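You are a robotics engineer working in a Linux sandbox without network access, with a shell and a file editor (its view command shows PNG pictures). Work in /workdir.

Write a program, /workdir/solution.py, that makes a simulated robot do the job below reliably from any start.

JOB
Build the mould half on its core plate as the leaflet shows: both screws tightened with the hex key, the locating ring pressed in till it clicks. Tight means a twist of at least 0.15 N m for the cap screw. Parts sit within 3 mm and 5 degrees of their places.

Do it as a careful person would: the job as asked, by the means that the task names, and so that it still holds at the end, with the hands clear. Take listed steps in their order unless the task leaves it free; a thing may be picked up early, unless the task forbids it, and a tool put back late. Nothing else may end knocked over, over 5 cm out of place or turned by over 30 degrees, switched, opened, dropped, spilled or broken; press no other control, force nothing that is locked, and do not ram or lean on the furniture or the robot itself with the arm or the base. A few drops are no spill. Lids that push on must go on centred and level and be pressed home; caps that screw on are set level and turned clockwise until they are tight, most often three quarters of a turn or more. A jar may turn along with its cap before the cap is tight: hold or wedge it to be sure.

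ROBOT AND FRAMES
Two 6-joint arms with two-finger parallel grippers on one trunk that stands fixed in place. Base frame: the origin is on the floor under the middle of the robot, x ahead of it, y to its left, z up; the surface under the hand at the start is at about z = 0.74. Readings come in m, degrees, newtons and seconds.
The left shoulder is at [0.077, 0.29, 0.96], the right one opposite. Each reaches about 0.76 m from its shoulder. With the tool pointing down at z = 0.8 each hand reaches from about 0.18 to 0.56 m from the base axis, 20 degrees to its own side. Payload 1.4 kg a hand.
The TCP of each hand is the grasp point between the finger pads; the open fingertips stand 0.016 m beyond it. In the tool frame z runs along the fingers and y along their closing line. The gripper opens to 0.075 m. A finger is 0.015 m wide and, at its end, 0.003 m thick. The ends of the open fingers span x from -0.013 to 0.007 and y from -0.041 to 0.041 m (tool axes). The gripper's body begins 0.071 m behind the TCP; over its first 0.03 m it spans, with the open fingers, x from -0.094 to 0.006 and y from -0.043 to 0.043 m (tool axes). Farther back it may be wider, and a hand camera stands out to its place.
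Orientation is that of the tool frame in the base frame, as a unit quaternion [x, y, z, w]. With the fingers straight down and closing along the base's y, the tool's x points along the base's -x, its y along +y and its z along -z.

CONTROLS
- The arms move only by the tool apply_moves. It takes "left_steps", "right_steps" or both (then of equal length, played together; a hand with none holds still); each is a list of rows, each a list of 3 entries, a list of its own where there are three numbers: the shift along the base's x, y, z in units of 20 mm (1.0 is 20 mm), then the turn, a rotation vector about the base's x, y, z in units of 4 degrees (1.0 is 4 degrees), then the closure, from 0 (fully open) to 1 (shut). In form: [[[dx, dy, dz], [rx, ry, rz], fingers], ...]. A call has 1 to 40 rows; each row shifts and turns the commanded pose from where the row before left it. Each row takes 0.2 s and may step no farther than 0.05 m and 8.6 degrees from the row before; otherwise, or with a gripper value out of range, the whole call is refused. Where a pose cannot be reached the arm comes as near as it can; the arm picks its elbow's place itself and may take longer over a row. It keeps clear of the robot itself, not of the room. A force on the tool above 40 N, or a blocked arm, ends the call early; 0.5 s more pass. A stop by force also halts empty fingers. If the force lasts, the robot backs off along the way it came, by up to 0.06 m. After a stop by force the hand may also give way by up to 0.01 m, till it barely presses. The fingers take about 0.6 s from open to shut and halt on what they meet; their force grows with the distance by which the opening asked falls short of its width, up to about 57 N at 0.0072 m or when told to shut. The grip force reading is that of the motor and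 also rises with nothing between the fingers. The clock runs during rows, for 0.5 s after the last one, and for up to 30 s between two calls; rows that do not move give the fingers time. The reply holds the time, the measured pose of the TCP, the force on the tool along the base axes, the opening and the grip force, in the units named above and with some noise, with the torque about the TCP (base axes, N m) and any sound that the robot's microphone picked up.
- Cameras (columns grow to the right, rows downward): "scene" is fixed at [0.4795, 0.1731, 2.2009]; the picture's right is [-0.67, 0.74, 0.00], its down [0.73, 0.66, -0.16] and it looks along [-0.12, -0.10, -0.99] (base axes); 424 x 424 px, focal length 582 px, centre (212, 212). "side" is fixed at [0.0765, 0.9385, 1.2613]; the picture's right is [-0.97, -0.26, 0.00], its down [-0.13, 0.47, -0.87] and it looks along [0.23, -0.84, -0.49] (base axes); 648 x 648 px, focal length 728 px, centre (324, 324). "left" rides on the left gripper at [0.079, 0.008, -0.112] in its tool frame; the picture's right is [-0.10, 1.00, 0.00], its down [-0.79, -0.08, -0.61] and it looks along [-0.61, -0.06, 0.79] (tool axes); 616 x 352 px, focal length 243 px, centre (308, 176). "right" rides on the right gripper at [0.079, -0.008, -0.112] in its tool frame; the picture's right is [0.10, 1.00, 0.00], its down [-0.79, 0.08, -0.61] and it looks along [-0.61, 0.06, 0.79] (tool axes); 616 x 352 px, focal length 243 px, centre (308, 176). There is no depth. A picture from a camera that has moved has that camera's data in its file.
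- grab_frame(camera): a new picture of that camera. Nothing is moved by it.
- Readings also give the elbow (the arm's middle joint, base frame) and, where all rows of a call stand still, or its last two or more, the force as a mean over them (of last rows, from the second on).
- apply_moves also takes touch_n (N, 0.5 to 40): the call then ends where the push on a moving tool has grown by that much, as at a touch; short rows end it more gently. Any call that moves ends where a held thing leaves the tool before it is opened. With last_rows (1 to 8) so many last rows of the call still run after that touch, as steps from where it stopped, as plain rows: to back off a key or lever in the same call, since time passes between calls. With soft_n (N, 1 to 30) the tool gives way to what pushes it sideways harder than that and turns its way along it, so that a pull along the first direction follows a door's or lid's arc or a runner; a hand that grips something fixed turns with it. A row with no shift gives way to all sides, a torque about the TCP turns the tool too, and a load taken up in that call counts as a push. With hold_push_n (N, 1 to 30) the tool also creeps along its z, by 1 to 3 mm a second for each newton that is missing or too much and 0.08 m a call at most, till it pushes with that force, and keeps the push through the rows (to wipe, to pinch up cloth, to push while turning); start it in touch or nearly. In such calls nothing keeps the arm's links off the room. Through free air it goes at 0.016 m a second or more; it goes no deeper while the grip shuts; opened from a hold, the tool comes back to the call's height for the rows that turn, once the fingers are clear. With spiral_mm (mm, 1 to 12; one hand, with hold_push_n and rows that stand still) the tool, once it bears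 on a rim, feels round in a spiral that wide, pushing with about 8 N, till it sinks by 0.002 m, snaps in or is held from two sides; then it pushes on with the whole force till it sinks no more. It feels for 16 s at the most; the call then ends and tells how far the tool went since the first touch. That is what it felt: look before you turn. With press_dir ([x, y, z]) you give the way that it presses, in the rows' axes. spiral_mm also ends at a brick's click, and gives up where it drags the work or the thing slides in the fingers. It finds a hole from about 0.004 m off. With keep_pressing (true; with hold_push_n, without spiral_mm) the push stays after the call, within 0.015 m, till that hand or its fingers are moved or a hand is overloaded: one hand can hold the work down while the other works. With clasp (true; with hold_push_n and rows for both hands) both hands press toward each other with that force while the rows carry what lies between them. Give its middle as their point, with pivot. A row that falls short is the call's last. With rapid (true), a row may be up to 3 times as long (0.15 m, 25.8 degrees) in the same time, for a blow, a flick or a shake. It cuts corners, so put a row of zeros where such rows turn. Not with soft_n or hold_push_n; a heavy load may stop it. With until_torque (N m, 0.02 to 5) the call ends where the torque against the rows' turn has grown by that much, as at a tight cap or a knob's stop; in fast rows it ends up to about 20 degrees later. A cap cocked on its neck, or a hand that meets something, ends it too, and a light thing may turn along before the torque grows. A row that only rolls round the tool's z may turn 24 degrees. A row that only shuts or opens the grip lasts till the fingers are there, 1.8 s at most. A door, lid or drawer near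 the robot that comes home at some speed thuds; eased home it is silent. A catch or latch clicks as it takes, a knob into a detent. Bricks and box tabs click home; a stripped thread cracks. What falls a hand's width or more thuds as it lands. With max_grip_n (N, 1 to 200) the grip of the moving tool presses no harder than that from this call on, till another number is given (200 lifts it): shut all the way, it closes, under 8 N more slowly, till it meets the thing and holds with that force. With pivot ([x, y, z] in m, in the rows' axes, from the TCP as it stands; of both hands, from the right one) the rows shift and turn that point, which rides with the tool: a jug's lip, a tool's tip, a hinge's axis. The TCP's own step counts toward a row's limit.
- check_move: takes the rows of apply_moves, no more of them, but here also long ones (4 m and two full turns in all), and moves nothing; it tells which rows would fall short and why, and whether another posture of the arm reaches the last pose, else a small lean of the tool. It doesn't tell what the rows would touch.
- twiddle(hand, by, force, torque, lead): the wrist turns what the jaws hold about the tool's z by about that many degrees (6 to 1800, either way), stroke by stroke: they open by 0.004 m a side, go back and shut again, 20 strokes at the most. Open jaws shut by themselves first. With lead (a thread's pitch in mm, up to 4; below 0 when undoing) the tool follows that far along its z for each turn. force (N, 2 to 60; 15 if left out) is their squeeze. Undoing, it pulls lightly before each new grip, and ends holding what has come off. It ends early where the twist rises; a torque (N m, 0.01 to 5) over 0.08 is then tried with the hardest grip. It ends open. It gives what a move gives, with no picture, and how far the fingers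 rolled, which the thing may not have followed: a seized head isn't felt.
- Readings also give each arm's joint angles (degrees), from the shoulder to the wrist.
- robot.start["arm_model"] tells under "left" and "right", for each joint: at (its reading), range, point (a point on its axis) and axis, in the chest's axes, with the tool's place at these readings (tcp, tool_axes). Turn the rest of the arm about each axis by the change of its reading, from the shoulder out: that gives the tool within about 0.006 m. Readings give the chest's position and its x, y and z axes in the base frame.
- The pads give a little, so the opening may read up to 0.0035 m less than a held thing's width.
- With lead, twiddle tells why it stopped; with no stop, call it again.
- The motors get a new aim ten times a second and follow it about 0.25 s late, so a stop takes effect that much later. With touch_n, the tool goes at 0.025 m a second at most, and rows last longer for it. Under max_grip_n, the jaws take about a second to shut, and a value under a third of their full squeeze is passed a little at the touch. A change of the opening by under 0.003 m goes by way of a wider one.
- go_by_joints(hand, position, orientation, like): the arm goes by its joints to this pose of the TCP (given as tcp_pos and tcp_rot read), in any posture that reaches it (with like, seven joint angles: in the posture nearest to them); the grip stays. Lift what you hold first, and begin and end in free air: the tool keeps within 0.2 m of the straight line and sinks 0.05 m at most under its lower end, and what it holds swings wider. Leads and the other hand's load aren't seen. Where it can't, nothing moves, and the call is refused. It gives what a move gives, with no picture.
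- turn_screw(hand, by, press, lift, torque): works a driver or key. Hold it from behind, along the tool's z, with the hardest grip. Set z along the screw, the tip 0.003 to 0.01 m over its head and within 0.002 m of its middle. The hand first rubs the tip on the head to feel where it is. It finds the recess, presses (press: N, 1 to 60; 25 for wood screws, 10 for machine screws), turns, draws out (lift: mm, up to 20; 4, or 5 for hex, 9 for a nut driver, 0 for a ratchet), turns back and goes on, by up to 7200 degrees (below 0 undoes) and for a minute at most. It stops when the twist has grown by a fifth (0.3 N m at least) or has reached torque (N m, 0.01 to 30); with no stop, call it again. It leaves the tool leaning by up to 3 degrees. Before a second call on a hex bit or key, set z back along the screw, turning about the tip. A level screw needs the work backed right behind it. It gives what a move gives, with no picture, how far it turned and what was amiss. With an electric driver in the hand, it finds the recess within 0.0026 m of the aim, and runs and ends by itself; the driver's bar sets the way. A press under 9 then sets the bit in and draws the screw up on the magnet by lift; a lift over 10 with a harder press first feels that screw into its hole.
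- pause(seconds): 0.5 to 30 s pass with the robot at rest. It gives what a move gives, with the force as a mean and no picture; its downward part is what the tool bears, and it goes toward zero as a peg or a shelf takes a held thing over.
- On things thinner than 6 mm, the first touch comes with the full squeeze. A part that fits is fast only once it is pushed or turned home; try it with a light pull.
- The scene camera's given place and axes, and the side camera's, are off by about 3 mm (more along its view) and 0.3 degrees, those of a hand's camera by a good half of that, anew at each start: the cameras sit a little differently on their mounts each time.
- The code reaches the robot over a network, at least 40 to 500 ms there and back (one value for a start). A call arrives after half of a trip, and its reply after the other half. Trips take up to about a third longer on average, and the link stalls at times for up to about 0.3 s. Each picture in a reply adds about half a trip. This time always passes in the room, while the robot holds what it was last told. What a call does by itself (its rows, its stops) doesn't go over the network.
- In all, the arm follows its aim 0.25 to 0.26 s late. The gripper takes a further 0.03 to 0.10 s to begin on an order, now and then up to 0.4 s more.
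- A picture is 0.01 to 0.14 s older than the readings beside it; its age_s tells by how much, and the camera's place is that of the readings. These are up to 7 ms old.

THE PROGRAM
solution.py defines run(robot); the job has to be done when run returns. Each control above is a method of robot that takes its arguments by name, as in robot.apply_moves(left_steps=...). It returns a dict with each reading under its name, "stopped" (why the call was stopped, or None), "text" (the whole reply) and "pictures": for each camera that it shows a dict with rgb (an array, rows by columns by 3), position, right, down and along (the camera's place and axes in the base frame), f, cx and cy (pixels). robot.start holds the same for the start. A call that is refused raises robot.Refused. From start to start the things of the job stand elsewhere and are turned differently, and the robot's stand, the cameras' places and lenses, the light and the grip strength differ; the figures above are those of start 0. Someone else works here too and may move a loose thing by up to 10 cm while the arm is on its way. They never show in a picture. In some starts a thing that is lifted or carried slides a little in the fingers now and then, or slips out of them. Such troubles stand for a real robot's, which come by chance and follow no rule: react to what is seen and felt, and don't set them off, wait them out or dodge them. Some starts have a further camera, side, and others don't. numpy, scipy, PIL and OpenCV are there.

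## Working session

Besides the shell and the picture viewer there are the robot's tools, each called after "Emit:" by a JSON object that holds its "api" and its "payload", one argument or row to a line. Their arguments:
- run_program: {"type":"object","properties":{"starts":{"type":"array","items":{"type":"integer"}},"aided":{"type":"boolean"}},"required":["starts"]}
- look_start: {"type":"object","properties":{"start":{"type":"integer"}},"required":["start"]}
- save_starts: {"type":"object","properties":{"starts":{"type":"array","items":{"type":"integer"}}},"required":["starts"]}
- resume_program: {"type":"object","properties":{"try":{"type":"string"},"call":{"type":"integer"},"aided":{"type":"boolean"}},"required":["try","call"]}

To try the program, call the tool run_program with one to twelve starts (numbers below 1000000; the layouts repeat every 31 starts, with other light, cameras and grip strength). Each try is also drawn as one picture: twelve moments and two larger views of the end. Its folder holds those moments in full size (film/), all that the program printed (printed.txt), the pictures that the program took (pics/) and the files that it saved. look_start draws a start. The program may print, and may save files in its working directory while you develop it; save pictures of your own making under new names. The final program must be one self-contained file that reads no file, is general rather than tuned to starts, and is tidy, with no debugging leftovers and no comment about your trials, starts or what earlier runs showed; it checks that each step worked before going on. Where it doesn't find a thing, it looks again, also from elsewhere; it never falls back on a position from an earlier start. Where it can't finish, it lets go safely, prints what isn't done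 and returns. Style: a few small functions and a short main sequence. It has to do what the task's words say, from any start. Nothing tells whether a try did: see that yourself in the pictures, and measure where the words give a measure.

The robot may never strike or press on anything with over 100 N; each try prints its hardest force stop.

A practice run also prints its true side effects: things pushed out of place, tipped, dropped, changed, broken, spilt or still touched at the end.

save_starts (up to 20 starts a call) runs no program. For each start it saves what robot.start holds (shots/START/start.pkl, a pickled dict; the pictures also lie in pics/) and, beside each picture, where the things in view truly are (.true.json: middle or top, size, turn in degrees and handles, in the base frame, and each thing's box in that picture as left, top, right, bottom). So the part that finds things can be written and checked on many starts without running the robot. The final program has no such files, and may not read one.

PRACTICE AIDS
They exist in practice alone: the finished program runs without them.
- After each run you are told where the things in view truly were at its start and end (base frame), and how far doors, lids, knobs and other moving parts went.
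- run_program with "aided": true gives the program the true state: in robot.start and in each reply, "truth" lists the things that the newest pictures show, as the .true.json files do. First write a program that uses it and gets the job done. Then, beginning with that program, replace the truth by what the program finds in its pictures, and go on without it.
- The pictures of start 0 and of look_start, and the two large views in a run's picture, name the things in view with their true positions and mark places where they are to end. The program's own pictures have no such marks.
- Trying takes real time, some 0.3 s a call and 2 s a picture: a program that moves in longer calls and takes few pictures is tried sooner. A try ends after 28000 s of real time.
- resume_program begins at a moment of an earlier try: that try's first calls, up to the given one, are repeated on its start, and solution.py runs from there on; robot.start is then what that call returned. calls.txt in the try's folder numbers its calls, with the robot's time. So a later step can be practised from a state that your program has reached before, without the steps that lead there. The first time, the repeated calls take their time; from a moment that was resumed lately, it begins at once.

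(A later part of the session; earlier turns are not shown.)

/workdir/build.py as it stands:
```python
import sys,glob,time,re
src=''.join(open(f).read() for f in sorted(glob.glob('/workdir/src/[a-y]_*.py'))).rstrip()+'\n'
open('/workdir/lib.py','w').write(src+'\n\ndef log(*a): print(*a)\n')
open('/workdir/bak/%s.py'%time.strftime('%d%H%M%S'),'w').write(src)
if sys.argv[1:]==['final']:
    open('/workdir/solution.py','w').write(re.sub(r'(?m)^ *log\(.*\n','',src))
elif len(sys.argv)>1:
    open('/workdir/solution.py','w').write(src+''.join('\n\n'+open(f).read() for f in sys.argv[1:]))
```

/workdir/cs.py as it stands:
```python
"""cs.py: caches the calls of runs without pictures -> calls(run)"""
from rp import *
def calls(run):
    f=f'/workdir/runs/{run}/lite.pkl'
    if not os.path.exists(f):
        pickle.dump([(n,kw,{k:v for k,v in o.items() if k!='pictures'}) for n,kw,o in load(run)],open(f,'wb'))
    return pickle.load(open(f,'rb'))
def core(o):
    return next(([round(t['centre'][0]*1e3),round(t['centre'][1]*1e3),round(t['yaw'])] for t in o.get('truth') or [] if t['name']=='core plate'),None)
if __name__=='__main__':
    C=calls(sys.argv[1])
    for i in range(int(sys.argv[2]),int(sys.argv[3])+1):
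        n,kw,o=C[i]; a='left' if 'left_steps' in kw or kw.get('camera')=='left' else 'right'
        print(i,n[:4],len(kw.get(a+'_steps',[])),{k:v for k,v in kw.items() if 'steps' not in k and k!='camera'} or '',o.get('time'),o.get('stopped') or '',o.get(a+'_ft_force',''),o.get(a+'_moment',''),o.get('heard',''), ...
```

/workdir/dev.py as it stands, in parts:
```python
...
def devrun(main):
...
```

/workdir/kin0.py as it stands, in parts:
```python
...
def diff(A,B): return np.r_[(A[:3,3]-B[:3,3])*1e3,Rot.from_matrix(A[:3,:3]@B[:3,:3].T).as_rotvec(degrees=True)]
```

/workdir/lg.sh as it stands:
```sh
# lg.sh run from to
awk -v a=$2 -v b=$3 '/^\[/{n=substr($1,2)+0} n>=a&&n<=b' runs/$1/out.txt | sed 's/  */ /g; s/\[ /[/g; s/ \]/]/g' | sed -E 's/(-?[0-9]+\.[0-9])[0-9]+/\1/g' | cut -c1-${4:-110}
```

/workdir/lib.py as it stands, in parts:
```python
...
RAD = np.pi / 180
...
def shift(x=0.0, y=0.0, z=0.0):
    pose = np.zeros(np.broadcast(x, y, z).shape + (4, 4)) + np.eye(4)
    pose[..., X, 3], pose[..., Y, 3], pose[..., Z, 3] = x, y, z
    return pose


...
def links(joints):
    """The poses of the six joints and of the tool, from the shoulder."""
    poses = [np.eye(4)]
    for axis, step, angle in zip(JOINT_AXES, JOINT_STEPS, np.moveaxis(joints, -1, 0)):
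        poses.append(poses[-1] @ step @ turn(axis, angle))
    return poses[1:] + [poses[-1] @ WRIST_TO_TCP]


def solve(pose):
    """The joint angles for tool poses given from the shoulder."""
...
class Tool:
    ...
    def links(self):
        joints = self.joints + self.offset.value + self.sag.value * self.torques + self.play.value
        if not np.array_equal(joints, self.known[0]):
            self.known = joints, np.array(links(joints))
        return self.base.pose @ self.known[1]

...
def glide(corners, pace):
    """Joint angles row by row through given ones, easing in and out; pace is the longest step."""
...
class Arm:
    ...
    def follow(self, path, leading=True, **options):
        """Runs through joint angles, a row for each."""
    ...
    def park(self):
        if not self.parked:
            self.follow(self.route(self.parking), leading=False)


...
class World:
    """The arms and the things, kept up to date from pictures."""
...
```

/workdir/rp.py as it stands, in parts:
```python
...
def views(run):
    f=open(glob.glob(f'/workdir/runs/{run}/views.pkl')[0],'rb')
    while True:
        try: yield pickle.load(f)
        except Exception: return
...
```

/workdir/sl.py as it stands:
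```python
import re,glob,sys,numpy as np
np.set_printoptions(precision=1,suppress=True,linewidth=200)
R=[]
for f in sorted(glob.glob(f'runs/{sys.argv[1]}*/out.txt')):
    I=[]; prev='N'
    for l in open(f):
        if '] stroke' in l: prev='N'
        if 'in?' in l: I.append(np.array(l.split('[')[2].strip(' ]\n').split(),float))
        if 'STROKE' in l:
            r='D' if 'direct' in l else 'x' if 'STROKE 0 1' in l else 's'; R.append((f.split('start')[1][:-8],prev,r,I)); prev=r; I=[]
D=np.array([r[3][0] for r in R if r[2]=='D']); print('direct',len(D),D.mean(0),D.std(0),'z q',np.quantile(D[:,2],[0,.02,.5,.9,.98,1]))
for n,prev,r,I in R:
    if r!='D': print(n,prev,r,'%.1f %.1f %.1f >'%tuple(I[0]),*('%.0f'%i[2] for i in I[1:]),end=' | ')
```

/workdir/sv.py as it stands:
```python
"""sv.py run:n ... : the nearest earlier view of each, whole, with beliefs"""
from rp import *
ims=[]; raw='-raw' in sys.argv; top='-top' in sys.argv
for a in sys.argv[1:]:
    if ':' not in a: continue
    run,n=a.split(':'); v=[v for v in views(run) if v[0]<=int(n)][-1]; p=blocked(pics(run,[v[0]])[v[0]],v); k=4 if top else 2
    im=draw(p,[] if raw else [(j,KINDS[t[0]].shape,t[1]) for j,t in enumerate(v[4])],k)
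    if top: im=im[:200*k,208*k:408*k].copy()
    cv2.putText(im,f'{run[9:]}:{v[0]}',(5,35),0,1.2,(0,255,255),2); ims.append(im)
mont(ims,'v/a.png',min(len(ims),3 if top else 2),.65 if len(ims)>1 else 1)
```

View /workdir/v/a.png

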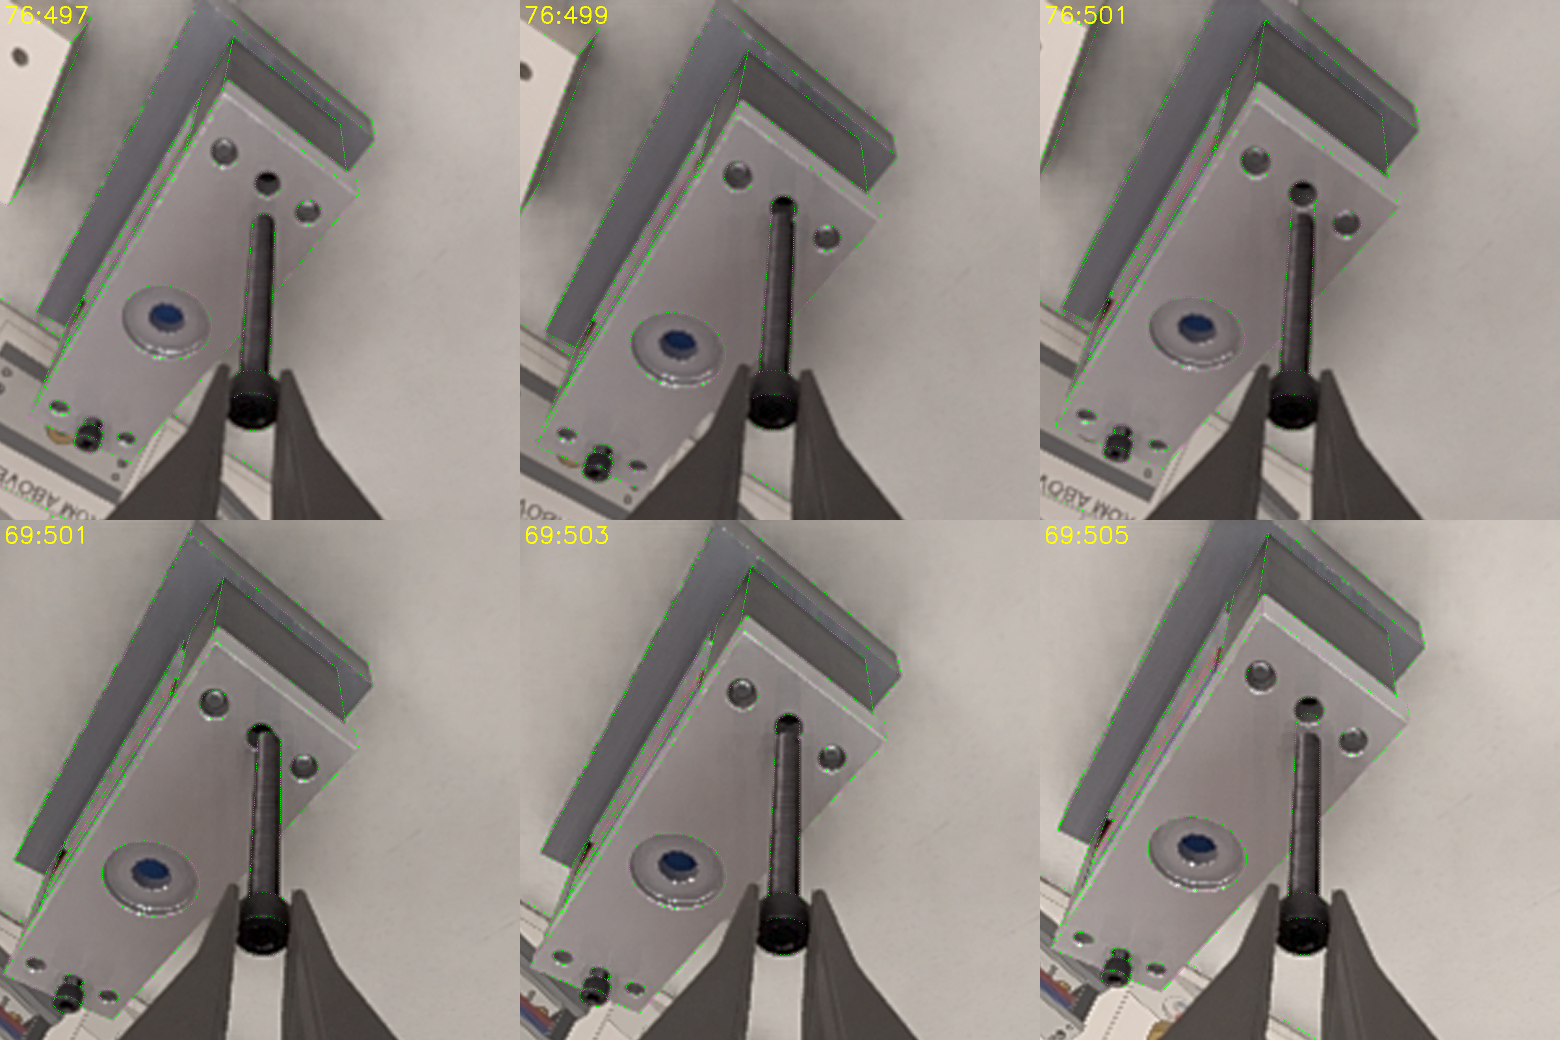

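```bash
cd /workdir && grep -E "jolt (ejector pin|sprue puller|cap screw)" runs/01[3-6]*/out.txt | sed 's/runs.//; s/out.txt//; s/  */ /g; s/\[ /[/g' | sed -E 's/(-?[0-9]+\.[0-9])[0-9]+/\1/g' | cut -c1-110 | head -50; for d in runs/016*; do awk '/=== STEP/{if(s&&w>3)printf "%s:%d ", s, w; s=$4"-"$6"_"$7; w=0} /wiggled/{w++} END{print ""}' $d/out.txt; done
```

```text
014_start16/:[622] jolt sprue puller [0.0 -0.1 1.3 0.5 -0.0 -0. ] [0. 0.8]
014_start16/:[643] jolt ejector pin [-0.2 -0.0 2.8 0.2 -0.8 0. ] [0. 0.9]
014_start16/:[708] jolt ejector pin [-0.0 1.6 0.0 1.0 -0.0 -0. ] [0.3 0.6]
014_start18/:[238] jolt sprue puller [0.2 1.5 -0.2 1.2 0.1 0. ] [0.6 0.8]
014_start18/:[480] jolt cap screw [-0.0 -0.1 -0.2 -0.2 0.4 -0. ] [0.8 0.8]
014_start18/:[529] jolt cap screw [-1.1 -0.1 0.1 -0.2 1.1 0.0] [0.8 0.9]
014_start20/:[327] jolt ejector pin [-0.4 0.8 -0.1 1. 0.4 -0. ] [0.5 0.6]
014_start20/:[520] jolt cap screw [-5.3 -0.2 0.4 -0.2 3.5 0. ] [0.7 0.8 ]
014_start25/:[483] jolt cap screw [-2.4 -0.3 0.2 -0.1 1.5 0.0] [0.7 0.8]
014_start25/:[485] jolt cap screw [-5.2 -0.6 0.5 -0.4 3.3 0.0] [0.7 0.8]
014_start29/:[257] jolt sprue puller [1.0 0.9 0.4 1.0 0.2 -0.0] [0.8 0.9]
014_start4/:[261] jolt ejector pin [0.3 -0.8 -0.1 -0.8 -0.1 0. ] [0.7 0.8]
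015_start6/:[121] jolt cap screw [0.0 -0.0 -0.0 -0.2 0.2 0. ] [0.7 0.8]
016_start62/:[230] jolt sprue puller [-0.6 -0.0 0.1 0.0 1.0 -0. ] [0.7 0.8]
016_start62/:[445] jolt cap screw [-0.4 -0.4 0.3 -0.3 0.0 0.0] [0.8 0.9 ]
016_start63/:[278] jolt sprue puller [0.9 1.3 -0.2 1.7 -0.8 0.0] [0.5 0.6]
016_start63/:[371] jolt ejector pin [-0. -1.3 -0.0 -0.9 0.1 0. ] [0.5 0.6]
016_start63/:[373] jolt ejector pin [0.1 0.1 -0.1 -0.0 -0.1 0. ] [0.6 0.6]
016_start64/:[232] jolt sprue puller [-0.2 -1. -0.0 -0.9 0.1 -0. ] [0.5 0.6]
016_start65/:[241] jolt sprue puller [0.5 -0.8 -0.7 -0.8 -0.3 0. ] [0.6 0.7]
016_start65/:[316] jolt ejector pin [0.6 -0.9 -0.0 -1.0 -0.6 -0.0] [0.5 0.6]
016_start67/:[269] jolt ejector pin [-0.0 1.1 0.1 0.9 -0.0 0.0] [0.6 0.7]
016_start67/:[292] jolt ejector pin [0.5 -0.8 0.1 -0.8 -0.4 0. ] [0.5 0.6]
016_start67/:[535] jolt cap screw [-0.1 0.5 -3.7 0.4 -0.2 -0.0] [0.7 0.9]
016_start67/:[562] jolt cap screw [-6.8 -0.9 0.6 -0.5 4.3 -0.0] [0.6 0.8]
016_start69/:[269] jolt sprue puller [-0.2 -0.0 5.9 0.1 -0.4 -0. ] [0.6 0.8]
016_start69/:[503] jolt cap screw [-6.3 -1.0 0.6 -0.6 4.0 -0. ] [0.7 0.8]
016_start69/:[578] jolt cap screw [-0.4 -0.6 0.2 -0.5 0.0 0.0] [0.7 0.8]
016_start70/:[283] jolt ejector pin [-0.3 0.0 0.1 0.0 0.2 0. ] [0.6 0.7 ]
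016_start70/:[506] jolt cap screw [-5.1 -0.4 0.6 -0.2 3.1 -0.0] [0.7 0.8]
016_start71/:[296] jolt ejector pin [-0.1 -0.7 0.0 -0.5 0.0 0. ] [0.5 0.7 ]
016_start71/:[339] jolt ejector pin [-0.2 0.7 0.0 0.8 0.1 -0.0] [0.5 0.6]
016_start73/:[489] jolt cap screw [-4.2 -0.7 0.4 -0.4 2.5 -0.0] [0.7 0.8]
016_start75/:[321] jolt ejector pin [0.0 -0.9 -0.0 -0.8 -0.0 0. ] [0.6 0.8]
016_start75/:[342] jolt ejector pin [0.5 -1.1 -0.2 -1.0 -0.3 -0.0] [0.6 0.8]
016_start75/:[510] jolt cap screw [-5.0 -0.3 0.4 -0.2 3.2 -0.0] [0.5 0.6]
016_start76/:[269] jolt sprue puller [-0.1 -0.1 1.9 0.3 -0.4 0. ] [0.7 0.7]
016_start76/:[279] jolt ejector pin [0.3 -0.7 0.0 -0.5 -0.0 -0.0] [0.6 0.7]
016_start76/:[499] jolt cap screw [-6.2 -0.8 0.5 -0.5 4.0 0.0] [0.5 0.8]
016_start76/:[517] jolt cap screw [-4.5 -1.1 0.5 -0.7 2.9 0.0] [0.5 0.7]



23-t=2065_:4 
16-spacer_block:20 20-cap_screw:6 
20-cap_screw:15 
20-cap_screw:5 
17-spacer_block:4 
4-core_insert:15 
2-core_insert:5 20-cap_screw:5 
16-spacer_block:4 20-cap_screw:15 
```

```bash
cd /workdir && sh lg.sh 016_start73 76 170 100 | awk '/wiggled|sink/{k++; if(k%5!=1) next} {print}' | head -36; echo; sh lg.sh 016_start70 28 100 110 | head -40
```

```text
[79] width 20.9 [-2.6 0.9 -4.4 -0. 0.3 0.]
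[81] hold True [0.8 0.7 2.3] [0.4 -0.4 -0.0 -0.8 -0.4 0.]
[83] jolt core insert [0.5 -0.7 -0.4 -2.0 0.5 -0.] [0.6 0.7]
[83] hold True [0.7 0.7 1.7] [-0.0 -0.7 -0.0 -2.0 0.5 -0.]
[85] jolt core insert [0.3 1.2 0.1 2.6 -0.6 0.0] [0.4 0.5]
[85] hold True [0.5 0.5 2.5] [0.2 1.1 0.1 2.6 -0.6 0.0]
[88] sink to 16 [-0.7 0.0 16.8 -0.1 0.2 -0.0]
[93] sink to 10 [1.6 0.3 14.2 0.0 -0.2 -0.1]
[98] wiggled [-0.7 -0.2 14.6 0.1 -0.0 -0.1]
[102] hold True [0.5 0.6 0.5] [-0.2 0.0 -0.1 0.1 1.0 0.0]
[109] wiggled [1.3 -0.5 15.0 -0.0 -0.1 -0.1]
[114] sink to 10 [0.6 -1.6 15.9 -0.1 -0.3 -0.1]
[121] hold True [0.5 0.4 0.0] [0.0 0.0 -0.0 0.0 -0.0 0.0]
[125] wiggled [1.6 -0.0 14.3 0.0 -0.1 0.0]
[130] sink to 10 [1.8 -0.8 15.0 0. -0.5 -0.1]
[133] TROUBLE
the core insert does not go in
[142] left True [0.8 1. 0.1] [-1.4 0.7 0. -0. -0.0 0.2]
[144] plan core insert left tilt 20 x 0 w 22 price 5.8 take 0.5 use 5.3 
[151] width 20.6 [0.4 0.3 -0.3 0.1 -0.1 -0.0]
[153] hold True [0.8 0.7 2.2] [0.5 -0.1 0.3 -0.4 -1.6 0.]
[163] left True [0.7 0.3 0.5] [-0.1 0.0 -0.1 -0.0 -0.2 0.]
[163] === STEP 5 install core insert t=364
[163] plan core insert left tilt 0 x 0 w 22 price 4.8 take 0.1 use 4.2 
[169] width 20.5 [-0.4 -0.8 -0.8 0.0 0.2 -0.]

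[30] found core insert [227.1 -42.2 740.] 1.0 [0.8 0.5 0.2]
[51] found core insert [575.6 -341.1 740.] 1.0 [0.6 0.8 0.0]
[55] found core insert [319.9 -459.0 740.] 1.0 [0.9 1. 0.0]
[55] === STEP 2 install core insert t=105
[55] plan core insert right tilt -12 x 0 w 22 price 5.8 take 1.4 use 4.2 
[61] width 20.6 [0.3 -0.2 0.7 0.0 0.1 -0.0]
[63] hold True [0.7 0.7 9.2] [1.2 -0.0 0.6 -0.0 -0.3 0.]
[71] line 3 [-0.0 0.8 0.4 0.1 -0.1 -0.1]
[72] sink to 16 [0.9 -0.4 16.4 -0.1 -0.0 0.0]
[73] sink to 10 [1.1 -0.1 9.6 -0.1 -0.0 0.0]
[77] jolt core insert [-1.6 -0.0 8.3 -0. -0.9 0.0] [0.7 0.8]
[77] left True [0.8 0.6 9.6] [-0.6 0.0 4.2 -0. -0.9 0.0]
[83] touch [-1.4 -0.0 -3.1]
[84] press 5 [-3.7 -0.6 -7.8] [-1.3, -1.5, 4.1]
[87] pressed True [17.5 15.2 6.8]
[89] TROUBLE
no arm can bring the core insert to its place
[91] === STEP 3 install core insert t=168
[91] plan core insert right tilt -12 x 0 w 22 price 6.4 take 0.2 use 4.0 
[97] width 20.7 [-1.5 -0.6 0.0 -0. 0.1 0.0]
[99] jolt core insert [-0.6 0.1 2.5 0.5 -1.3 -0.] [0.6 0.7]
[99] hold True [0.7 0.7 4.9] [0.0 0.2 0.3 0.5 -1.3 0.]
```

```bash
cd /workdir && sh lg.sh 016_start73 69 80 120 | head; python sv.py 016_start73:81 016_start73:87 016_start73:102 016_start70:77 016_start70:87 016_start70:91 -top; python - <<'E'
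from cs import *
np.set_printoptions(precision=1,suppress=True)
for run,ns in (('016_start73',(77,81,87,88,93,98,102)),('016_start70',(73,75,77,83,84,87,91))):
  C=calls(run); V={v[0]:v for v in views(run)}
  for i in ns:
    n,kw,o=C[i]
    print(i,core(o),[(np.array(t['centre'])*1e3) for t in o.get('truth') or [] if t['name'].startswith('core ins') and (t['centre'][2]>.7525 or run[-1]=='0' and abs(t['centre'][0]*1e3-core(o)[0])<40)])
E
```

```text
[71] left True [0.8 0.3 3.3] [0.0 0.3 0.1 -0.4 -0.2 -0.]
[71] === STEP 4 install core insert t=140
[71] plan core insert right tilt 30 x 0 w 22 price 6.8 take 1.8 use 4.4 
[79] width 20.9 [-2.6 0.9 -4.4 -0. 0.3 0.]
77 [477, -5, -88] []
81 [477, -5, -88] [array([ 638., -369.,  776.])]
87 [477, -5, -88] [array([493.,  12., 784.])]
88 [477, -5, -88] [array([493.,  11., 770.])]
93 [477, -5, -88] [array([494.,  12., 767.])]
98 [477, -5, -88] [array([493.,  10., 767.])]
102 [477, -5, -88] [array([493.,  12., 784.])]
73 [449, -46, -177] [array([465., -29., 763.])]
75 [449, -46, -177] [array([465., -29., 752.])]
77 [449, -46, -177] [array([465., -29., 752.])]
83 [449, -46, -177] [array([465., -29., 752.])]
84 [449, -46, -177] [array([465., -29., 752.])]
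87 [449, -46, -177] [array([465., -29., 752.])]
91 [449, -46, -177] [array([465., -29., 752.])]
```

View /workdir/v/a.png

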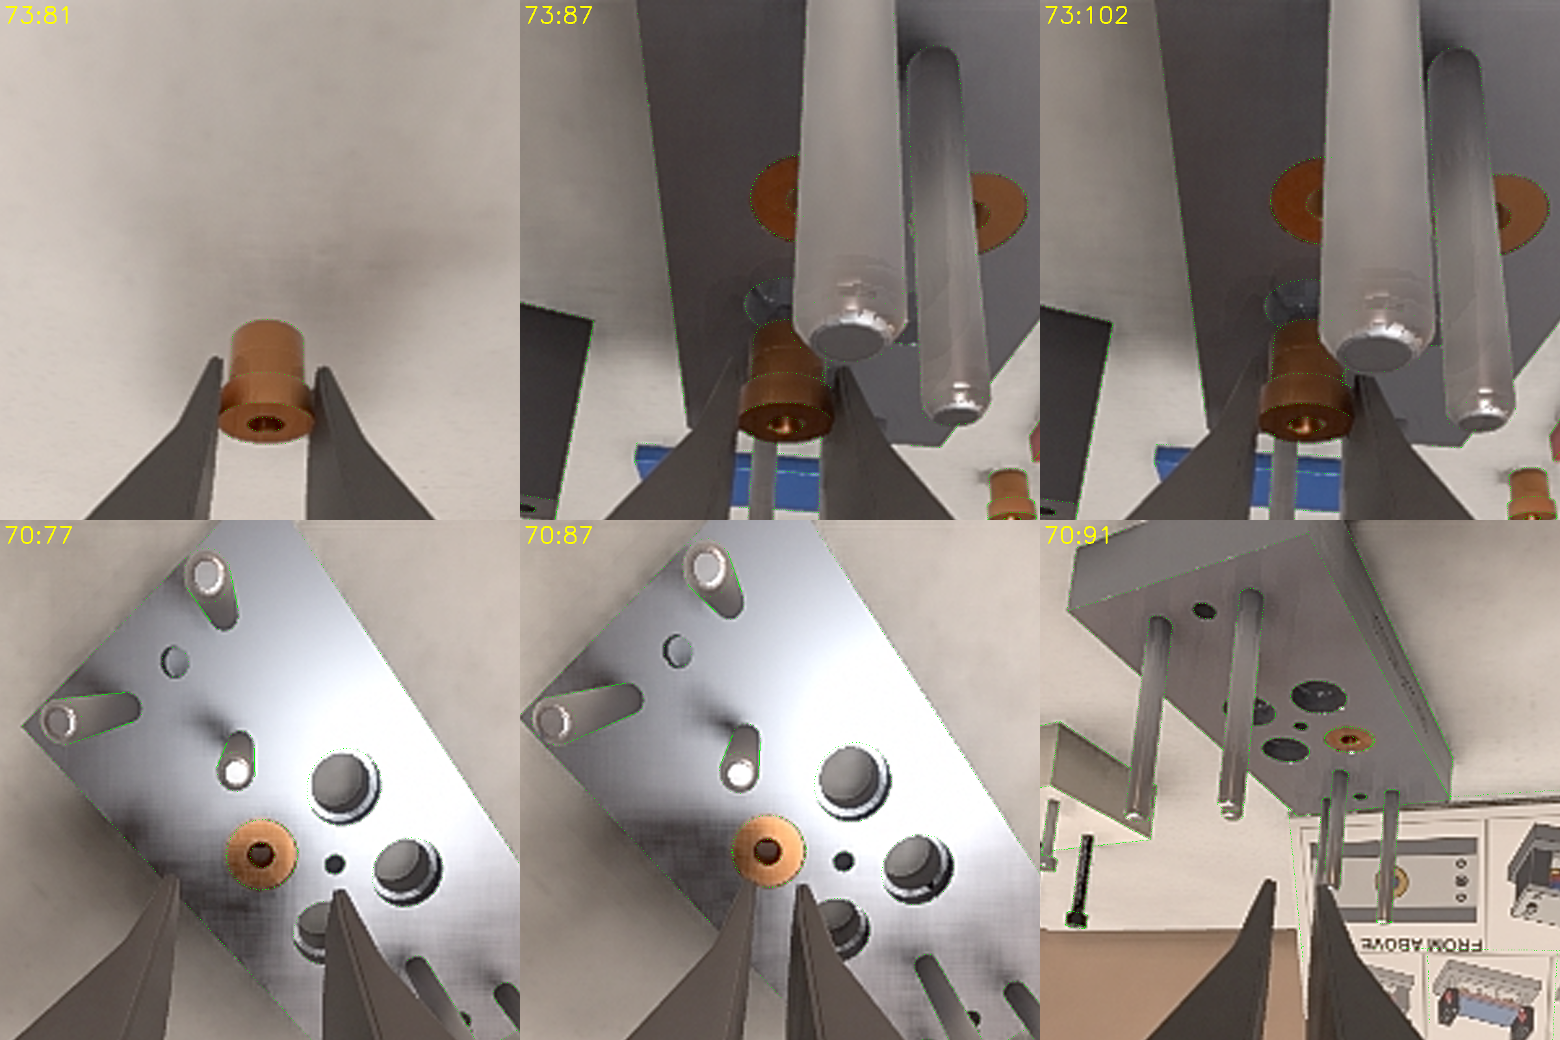

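```bash
cd /workdir && sh lg.sh 016_start62 1218 1250 130 | head -20; echo; sh lg.sh 016_start63 700 742 130 | head -30; python sl.py 016 | tail -8
```

```text
[1219] across True [0.8 0.8 0.4] True [0.7 0.4 0.1] [-0.0 0.0 -0.1] core [0.8 0.6 0.1]
[1222] across True [0.8 0.8 0.2] True [0.8 0.4 0.0] [-0. 0.0 -0.2] core [0.8 0.6 0.1]
[1223] key [-4.7 1.0 -2.6 0.9 3.2 -0.8]
[1224] in? [-0.7 0.2 -0.6]
[1224] in? [-0.7 0.2 -0.6]
[1225] STROKE 0 0 direct screw [-72.0 -1.3 17.3] end [0.5 1.6 -0.8] False
[1227] watcher 2.3 dist 365 across -76 down 17 [-67. -15. 130. 48. -53. -67.]
[1231] across True [0.8 0.8 0.2] True [0.7 0.3 0.0] [-0.4 -0. -0.0] core [0.8 0.5 0.4]
[1234] across True [0.8 0.6 0.2] True [0.8 0.4 0.1] [0.0 0.0 -0.1] core [0.7 0.5 0.1]
[1237] across True [0.8 0.8 0.2] True [0.7 0.3 0.2] [-0.0 0.0 -0.1] core [0.7 0.5 0.1]
[1240] across True [0.8 0.8 0.7] True [0.7 0.4 0.2] [0.0 0.0 -0.2] core [0.8 0.5 0.4]
[1243] across True [0.8 0.8 0.2] True [0.7 0.4 0.3] [-0.1 0.0 0.2] core [0.8 0.5 0.0]
[1246] across True [0.8 0.6 0.4] True [0.9 0.4 0.1] [0.2 -0.0 0.0] core [0.7 0.5 0.3]
[1249] across True [0.8 0.8 0.0] True [0.8 0.4 0.1] [-0.4 0.0 0.0] core [0.7 0.5 0.2]
[1249] TROUBLE
the hex key cannot be lined up

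[700] across True [0.6 0.6 1.3] True [0.7 0.4 0.2] [-0.0 0.0 0.0] core [0.7 0.7 0.6]
[703] across True [0.6 0.6 1.5] True [0.7 0.4 0.2] [-0.3 0.0 -0.0] core [0.7 0.7 0.4]
[706] across True [0.6 0.6 1.5] True [0.8 0.4 0.4] [-0.0 0.0 -0.1] core [0.7 0.7 0.7]
[706] line 3 [0.4 -1.1 -0.3 -0.1 -0.2 -0.0]
[707] key [-4.4 -1.6 -1.0 -1.9 2.2 1.5]
[708] in? [0.3 1.1 0.7]
[708] in? [0.3 1.1 0.7]
[709] STROKE 0 0 direct screw [73.5 0.7 17.6] end [-0.2 1.5 0.2] False
[711] watcher 2.7 dist 340 across -104 down 17 [-65. 12. 107. 27. -33. -45.]
[714] across True [0.6 0.6 0.9] True [0.7 0.4 0.4] [-0.9 0.0 0.0] core [0.7 0.7 0.4]
[715] key [-5.0 -1.6 -0.8 -1.8 2.5 1.5]
[716] in? [-0.9 0.8 5.2]
[717] in? [2.9 0.8 5.2]
[718] in? [6.5 2.2 6.4]
[718] STROKE 0 1 search screw [73.5 0.7 17.6] end [2.2 -6.5 6.4] False
[720] watcher 2.7 dist 340 across -104 down 17 [-65. 13. 106. 27. -33. -45.]
[723] across True [0.6 0.6 0.4] True [0.8 0.4 0.3] [-0.3 0. 0.3] core [0.7 0.7 0.3]
[726] across True [0.6 0.6 0.9] True [0.7 0.4 0.3] [-0.6 0.0 0.2] core [0.7 0.7 0.3]
[729] across True [0.6 0.6 0.3] True [0.7 0.4 0.2] [0.4 0.0 -0.1] core [0.7 0.7 0.4]
[732] across True [0.5 0.6 1.0] True [0.7 0.4 0.5] [0.0 0. 0.0] core [0.7 0.7 0.6]
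[735] across True [0.6 0.6 1.2] True [0.8 0.4 0.4] [-0.6 0. 0.4] core [0.7 0.7 0.4]
[738] across True [0.6 0.6 1.0] True [0.5 0.4 4.8] [-3.4 0.0 0.3] core [0.7 0.7 0.4]
[738] hold True [0.5 0.4 4.8] [-3.4 0.0 -0.1 -0. 2.4 0.0]
[740] jolt hex key [2.9 -0.1 0.1 -0.1 -2.6 0.0] [0.5 0.6]
[741] across True [0.6 0.6 3.1] True [0.7 0.4 1.4] [0.6 0.0 -0.3] core [0.7 0.7 0.7]
[741] hold True [0.7 0.4 1.4] [3.7 -0.1 -0.3 -0.1 -2.6 0.0]
[741] TROUBLE
the hex key cannot be lined up
direct 372 [-0.4 -0.3  0.3] [0.6 0.7 0.7] z q [-3.  -0.9  0.3  1.1  1.5  2.4]
62 N s -1.2 -1.4 4.5 > 4 1 | 62 s s -1.8 -1.6 4.2 > 0 0 | 62 D x 0.2 1.9 4.4 > 4 5 | 62 x s -0.7 -1.1 4.2 > 4 1 | 62 D s -2.6 -0.9 5.4 > 1 1 | 62 s s 1.1 -0.0 4.8 > 0 0 | 62 s s -0.9 -1.3 4.8 > 1 1 | 62 N s -1.8 1.2 3.1 > 3 0 | 62 D x 1.5 1.2 4.3 > -7 -7 | 62 x x -1.2 2.9 4.0 > 4 5 | 62 D x 1.4 3.0 4.4 > 4 5 | 62 x s -1.7 0.6 2.8 > 3 -0 | 62 s x 1.0 2.0 3.7 > 4 4 | 62 x s -1.4 0.7 3.0 > 3 -0 | 63 N x -0.3 -0.3 4.9 > 5 6 | 63 x s 1.3 -1.2 3.7 > 4 1 | 63 D s -0.6 1.2 5.2 > 1 1 | 63 D s -0.9 0.3 4.7 > -0 -0 | 63 s s -0.6 0.3 4.8 > 1 1 | 63 s s 0.1 0.4 4.4 > 0 0 | 63 D s -1.2 0.4 5.3 > 1 1 | 63 D s -0.3 0.9 5.0 > 1 1 | 63 D x -0.9 0.8 5.2 > 5 6 | 63 N x -0.4 1.7 4.4 > 4 4 | 63 x s -1.7 -0.6 4.8 > 5 1 | 63 D s -1.2 0.1 4.5 > 1 1 | 63 D s 0.7 2.3 4.6 > 0 0 | 63 D s 1.1 1.2 4.8 > 0 0 | 63 s s 1.1 0.3 4.7 > 0 0 | 63 D s 2.0 0.6 4.9 > -0 -0 | 64 N s 0.0 -0.5 3.8 > 4 1 | 64 D s -1.7 -0.6 4.9 > 1 1 | 64 D s -1.2 0.2 6.0 > 2 2 | 64 D s -0.7 0.0 4.9 > 1 1 | 64 D s -0.9 -0.3 5.2 > 1 1 | 65 N x -0.5 0.4 5.2 > 5 6 | 65 x s -1.2 -0.7 3.5 > 4 1 | 65 N s -1.5 0.2 5.7 > 6 2 | 65 D s -1.3 -1.7 5.3 > 1 1 | 67 N s -0.2 -0.0 3.7 > 4 0 | 67 N s -0.8 0.3 3.6 > 4 0 | 69 N s 0.3 -1.7 3.5 > 3 0 | 69 N x -2.8 -1.2 4.0 > 4 3 | 69 x x -0.4 -0.3 4.6 > 5 5 | 69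 D x -0.3 0.4 4.6 > 5 5 | 69 x s -0.1 -0.1 3.3 > 3 0 | 69 s x -0.4 -0.0 4.8 > 5 5 | 69 x x -0.3 -1.0 4.8 > 5 5 | 69 x x -0.1 0.1 5.3 > 5 5 | 69 D s 1.9 1.9 5.0 > 1 1 | 69 D x 3.4 -0.1 4.8 > 5 5 | 70 N s -0.0 -1.6 3.5 > 4 0 | 70 D x 1.7 -0.1 5.0 > 6 5 | 70 D s -1.2 -2.1 4.5 > 0 0 | 71 N s -0.3 -0.6 3.8 > 4 1 | 71 D s -0.8 -0.8 5.7 > 1 1 | 71 D s 1.4 0.2 5.5 > 1 1 | 71 N x -1.4 -1.2 4.6 > 5 5 | 71 x x 1.1 0.6 5.5 > 5 6 | 71 x x -1.2 2.1 4.9 > 5 5 | 73 N s -1.1 0.8 3.7 > 4 1 | 73 N s -0.2 0.2 3.2 > 3 -0 | 75 N s -0.0 -0.8 3.4 > 3 1 | 75 D s 0.1 0.1 5.8 > 1 1 | 75 N s -0.5 1.0 3.5 > 3 0 | 75 s s -1.5 -1.6 4.3 > 0 0 | 75 D s 1.7 -1.0 4.7 > 0 0 | 76 N s -0.3 -0.4 3.3 > 3 -0 | 76 D s 0.0 -0.2 4.9 > 0 0 | 76 D s -1.0 0.5 4.5 > 0 0 | 76 D s -0.1 1.1 4.6 > 0 0 | 76 s x -1.7 -0.6 4.8 > 5 5 | 76 x x -1.6 0.1 4.2 > 4 4 | 76 D s -0.8 0.7 4.4 > 0 0 | 77 N s 0.5 -1.1 4.4 > 4 1 | 77 D s 1.6 -1.7 5.7 > 1 1 | 77 D s -1.3 -0.7 5.3 > 1 1 | 77 D s -1.4 1.0 5.3 > 1 1 | 77 D s -1.3 0.7 5.4 > 1 1 | 77 N x 0.8 0.5 5.7 > 6 6 | 77 x x 1.5 0.8 6.0 > 6 6 | 77 x s -0.7 0.4 5.0 > 5 2 | 77 D s 0.8 0.6 6.2 > 1 1 | 77 D s 0.6 1.2 5.6 > 1 1 | 77 D s 1.3 0.7 5.5 > 1 1 | 
```

```bash
cd /workdir && python - <<'E'
from cs import *
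np.set_printoptions(precision=1,suppress=True,linewidth=150)
for run,a,b in (('016_start62',1226,1249),('016_start63',719,741)):
  C=calls(run)
  for v in views(run):
    if a<=v[0]<=b and v[1]=='right':
        key=[v[3]@t[1] for t in v[4] if t[0]=='hex key'][0]
        s=min([v[3]@t[1]@shift(z=88.9) for t in v[4] if t[0]=='cap screw'],key=lambda p:norm((p-key)[:3,3]))
        o=C[v[0]-1][2] if 'right_joint angles' in C[v[0]-1][2] else C[v[0]-2][2]
        print(v[0],(key-s)[:3,3],o['right_joint angles'],o['right_ft_force'])
E
```

```text
1230 [ 0.7  1.7 10.1] [40.2, 45.4, 0.0, 63.8, 25.5, 56.6, -24.2] [-1.7, -0.4, -1.5]
1233 [-1.7  0.1  3.8] [40.2, 45.6, 0.0, 64.7, 24.9, 56.5, -24.1] [0.7, -0.6, -0.4]
1236 [-2.1  0.2  7.1] [40.1, 45.4, 0.0, 64.5, 25.3, 56.3, -24.0] [-0.7, 0.3, -0.6]
1239 [-1.7  0.3  5. ] [40.1, 45.1, 0.0, 65.5, 24.1, 56.4, -24.0] [1.2, 0.9, 0.3]
1242 [ 1.1  1.  12.9] [40.2, 45.0, 0.0, 63.9, 25.5, 56.9, -24.3] [-4.2, -4.1, -1.6]
1245 [-1.4 -3.   4.3] [39.9, 45.0, 0.0, 65.8, 24.5, 56.5, -24.1] [0.3, 1.1, -0.6]
1248 [-0.3  2.1 13.1] [40.4, 45.3, 0.0, 63.4, 26.0, 57.0, -24.2] [-1.2, -2.1, -1.1]
722 [ 0.4 -0.7  9.7] [18.4, 35.3, 0.0, 70.5, 55.8, 52.1, -62.5] [-1.9, -0.1, -0.4]
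725 [1.4 0.  5.2] [18.5, 35.9, 0.0, 70.4, 55.3, 52.0, -62.3] [2.1, -0.9, -0.6]
728 [0.5 0.9 8. ] [18.7, 35.7, 0.0, 70.0, 55.9, 51.8, -62.5] [5.2, 1.1, 2.0]
731 [-2.3 -0.6  6.7] [18.6, 35.4, 0.0, 70.8, 55.8, 52.2, -62.5] [-0.8, -0.4, -1.1]
734 [ 1.4 -0.7  9.3] [18.4, 35.6, 0.0, 69.9, 56.1, 52.1, -62.7] [-0.3, -0.5, 0.2]
737 [3.1 1.4 8.8] [18.6, 36.0, 0.0, 69.5, 55.8, 52.0, -62.4] [2.2, 1.2, 0.5]
740 [-2.6  3.2  6.1] [17.8, 35.2, 0.0, 72.3, 54.2, 49.3, -62.7] [0.4, 0.3, -0.9]
```

```bash
cd /workdir && cat > fq.py <<'E'
"""fq.py RUN: per start, lag of joints behind the command"""
from cs import *
import glob
np.set_printoptions(precision=2,suppress=True,linewidth=170)
def series(run,a='right'):
    C=calls(run); sh=shift(60,300*(1 if a=='left' else -1),960)
    def P(o):
        p=shift(*np.multiply(o[a+'_tcp_pos'],1000)); p[:3,:3]=Rotation.from_quat(o[a+'_tcp_rot']).as_matrix(); return inv(sh)@p
    cmd=P(C[0][2]); out=[]
    for i,(n,kw,o) in enumerate(C):
        if a+'_steps' not in kw: continue
        qs=[solve(cmd)]
        for d,r,_ in kw[a+'_steps']:
            cmd=cmd.copy(); cmd[:3,3]+=np.array(d)*20; cmd[:3,:3]=Rotation.from_rotvec(np.array(r)*4*RAD).as_matrix()@cmd[:3,:3]; qs.append(solve(cmd))
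        qs=np.array(qs); d=np.diff(qs,axis=0)
        rock=len(d)>8 and (d[-7:-2,1]*d[-6:-1,1]<0).all()
        out.append((i,rock,qs,solve(P(o))))
        if o['stopped'] or "robot's body" in o['text']: cmd=P(o)
    return out
if __name__=='__main__':
  for d in sorted(glob.glob('runs/%s*'%sys.argv[1])):
    S=series(d[5:]); dm=[]
    for (i,r,qs,q),(i2,r2,qs2,q2) in zip(S,S[1:]):
        if r and r2 and abs(qs2[-1]-qs[-1]).max()<5: dm.append((q2-qs2[-1])-(q-qs[-1]))
    dm=np.array(dm); print(d[5:],len(dm),np.median(abs(dm),0),np.quantile(abs(dm),.9,axis=0))
E
python fq.py 016; python - <<'E'
from fq import *
for run,a,b in (('016_start62',1226,1249),('016_start63',719,741)):
  C=calls(run)
  for i,r,qs,q in series(run):
    if a<=i<=b: print(i,r,len(qs),qs[-1],q-qs[-1],C[i][2]['time'])
E
```

```text
016_start62 169 [0.06 0.12 0.37 0.32 0.12 0.13] [0.2  0.37 0.87 0.71 0.28 0.35]
016_start63 127 [0.06 0.12 0.3  0.26 0.1  0.1 ] [0.13 0.34 0.74 0.62 0.24 0.26]
016_start64 65 [0.05 0.09 0.16 0.2  0.09 0.09] [0.13 0.21 0.41 0.42 0.2  0.24]
016_start65 95 [0.07 0.12 0.18 0.18 0.09 0.11] [0.16 0.31 0.55 0.55 0.2  0.34]
016_start67 65 [0.04 0.11 0.24 0.22 0.06 0.14] [0.1  0.25 0.52 0.67 0.16 0.46]
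016_start69 141 [0.08 0.12 0.23 0.18 0.1  0.11] [0.18 0.3  0.67 0.56 0.23 0.29]
016_start70 94 [0.06 0.1  0.23 0.24 0.08 0.09] [0.13 0.3  0.68 0.57 0.22 0.32]
016_start71 86 [0.07 0.1  0.19 0.19 0.1  0.12] [0.15 0.23 0.45 0.45 0.27 0.24]
016_start73 69 [0.04 0.13 0.27 0.26 0.07 0.13] [0.1  0.35 0.78 0.77 0.2  0.36]
016_start75 89 [0.05 0.13 0.32 0.29 0.08 0.13] [0.18 0.35 0.78 0.56 0.18 0.29]
016_start76 88 [0.05 0.12 0.18 0.18 0.05 0.11] [0.12 0.29 0.47 0.45 0.19 0.28]
016_start77 78 [0.07 0.12 0.23 0.21 0.07 0.11] [0.15 0.33 0.59 0.51 0.18 0.3 ]
1226 False 7 [53.5  40.4  70.54 18.96 25.27 21.55] [ 0.07  2.3  -1.44  1.35  0.67  0.66] 2583.9
1227 True 19 [ 40.03  44.25  64.59  25.09 -34.5  -24.26] [0.27 0.66 0.05 0.16 1.56 0.15] 2588.2
1229 True 11 [ 39.96  44.64  64.3   25.1  -34.82 -24.27] [ 0.23  0.91 -0.66  0.42  1.41  0.12] 2595.3
1232 True 12 [ 39.96  44.44  65.38  24.51 -34.91 -24.18] [ 0.26  1.19 -0.74  0.4   1.42  0.1 ] 2599.0
1235 True 11 [ 39.95  44.21  65.18  24.7  -34.86 -24.18] [ 0.21  1.27 -0.9   0.69  1.12  0.16] 2602.3
1238 True 11 [ 39.92  44.04  65.49  24.26 -34.73 -24.18] [ 0.18  1.18 -0.11 -0.09  1.1   0.21] 2605.7
1241 True 11 [ 39.89  44.15  64.49  25.3  -34.63 -24.32] [ 0.32  0.91 -0.56  0.18  1.49  0.06] 2609.2
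1244 True 12 [ 39.79  44.2   65.21  24.84 -34.86 -24.25] [ 0.12  0.83  0.42 -0.33  1.25  0.11] 2612.7
1247 True 12 [ 39.96  44.6   63.47  25.94 -34.62 -24.36] [ 0.44  0.78 -0.35  0.35  1.69  0.17] 2616.3
719 False 7 [26.3  17.44 98.62 19.55 -3.47 -0.98] [ 0.    0.48  1.15 -1.21 -0.5  -0.12] 1746.6
720 True 19 [ 18.47  34.92  70.68  55.31 -37.64 -62.03] [ 0.02  0.39 -0.3   0.55 -0.34 -0.49] 1751.0
724 True 11 [ 18.48  35.19  70.68  55.19 -37.76 -62.01] [ 0.03  0.82 -0.49  0.38 -0.22 -0.39] 1760.8
727 True 11 [ 18.57  34.93  70.66  55.32 -37.84 -61.96] [ 0.13  0.94 -0.88  0.7  -0.42 -0.51] 1764.8
730 True 11 [ 18.62  34.93  70.72  55.57 -37.52 -61.92] [ 0.03  0.46  0.08  0.22 -0.33 -0.52] 1768.9
733 True 11 [ 18.52  35.14  69.99  55.7  -37.61 -61.99] [-0.04  0.51 -0.13  0.42 -0.23 -0.58] 1772.8
736 True 11 [ 18.62  35.1   70.3   55.4  -37.77 -61.93] [ 0.07  0.88 -0.72  0.33 -0.22 -0.37] 1776.9
739 True 11 [ 17.82  34.25  72.81  53.6  -40.23 -62.12] [-0.02  0.9  -0.52  0.6  -0.43 -0.51] 1781.0
```

```bash
cd /workdir && cat > x_rock.py <<'E'
def main(robot):
    w = World(robot); arm = w.arms[1]; w.arms[0].park(); out = []; rng = np.random.default_rng(1)
    S = np.array((1, 1, -1, 1.5, 1.5, 1.5))
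    def alt(a, b, n): return np.linspace(a, b, n) * (-1) ** np.arange(n)
    P = {'now': np.outer(0.7 * np.r_[alt(1, .25, 6), 0, 0], S),
         'big': np.outer(np.r_[alt(1.1, .25, 10), 0, 0], S),
         'j3': np.outer(np.r_[alt(.7, .15, 10), 0, 0], (.7, 1, -1.7, 1.5, 1.5, 1.5)),
         'slow': np.outer(np.r_[np.repeat(alt(.7, .18, 6), 2), 0, 0], S),
         'slow3': np.outer(np.r_[np.repeat(alt(.6, .1, 8), 2), 0, 0], (.7, 1, -1.4, 1.2, 1, 1)),
         'same': np.outer(np.r_[alt(.7, .15, 10), 0, 0], (.7, 1, 1, 1.5, 1.5, 1.5)),
         'j4': np.outer(np.r_[alt(.7, .15, 10), 0, 0], (.7, 1, -1.3, -1.5, 1.5, 1.5)),
         'oneway': np.outer(np.r_[1, 1.3, 1.3, 1, .7, .4, .2, 0, 0], (.7, -1, 1, -1, 1, 1)),
         'none': np.zeros((2, 6))}
    for k, q in enumerate(([40, 38, 64, 25, -34, -24], [18, 28, 70, 55, -37, -62], [45, 12, 105, 30, 10, 30])):
        q = np.array(q, float); arm.follow(glide([arm.aim, q], 30), leading=False)
        for name, p in P.items():
            for j in range(12):
                t = q + rng.normal(0, .6, 6)
                arm.follow(np.vstack([glide([arm.aim, t], 10), t + p]), leading=False)
                out.append((k, name, t, arm.tool.joints.copy()))
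    pickle.dump(out, open('rock.pkl', 'wb'))
run = devrun(main)
E
python build.py dev.py x_rock.py; python - <<'E'
from lib import *
for q in ([40, 38, 64, 25, -34, -24], [18, 28, 70, 55, -37, -62], [45, 12, 105, 30, 10, 30]): print((shift(60,-300,960)@links(np.array(q,float))[-1])[:3,3].round())
E
```

```text
[ 460.  137. 1010.]
[ 496.  -86. 1004.]
[362.  -8. 937.]
```

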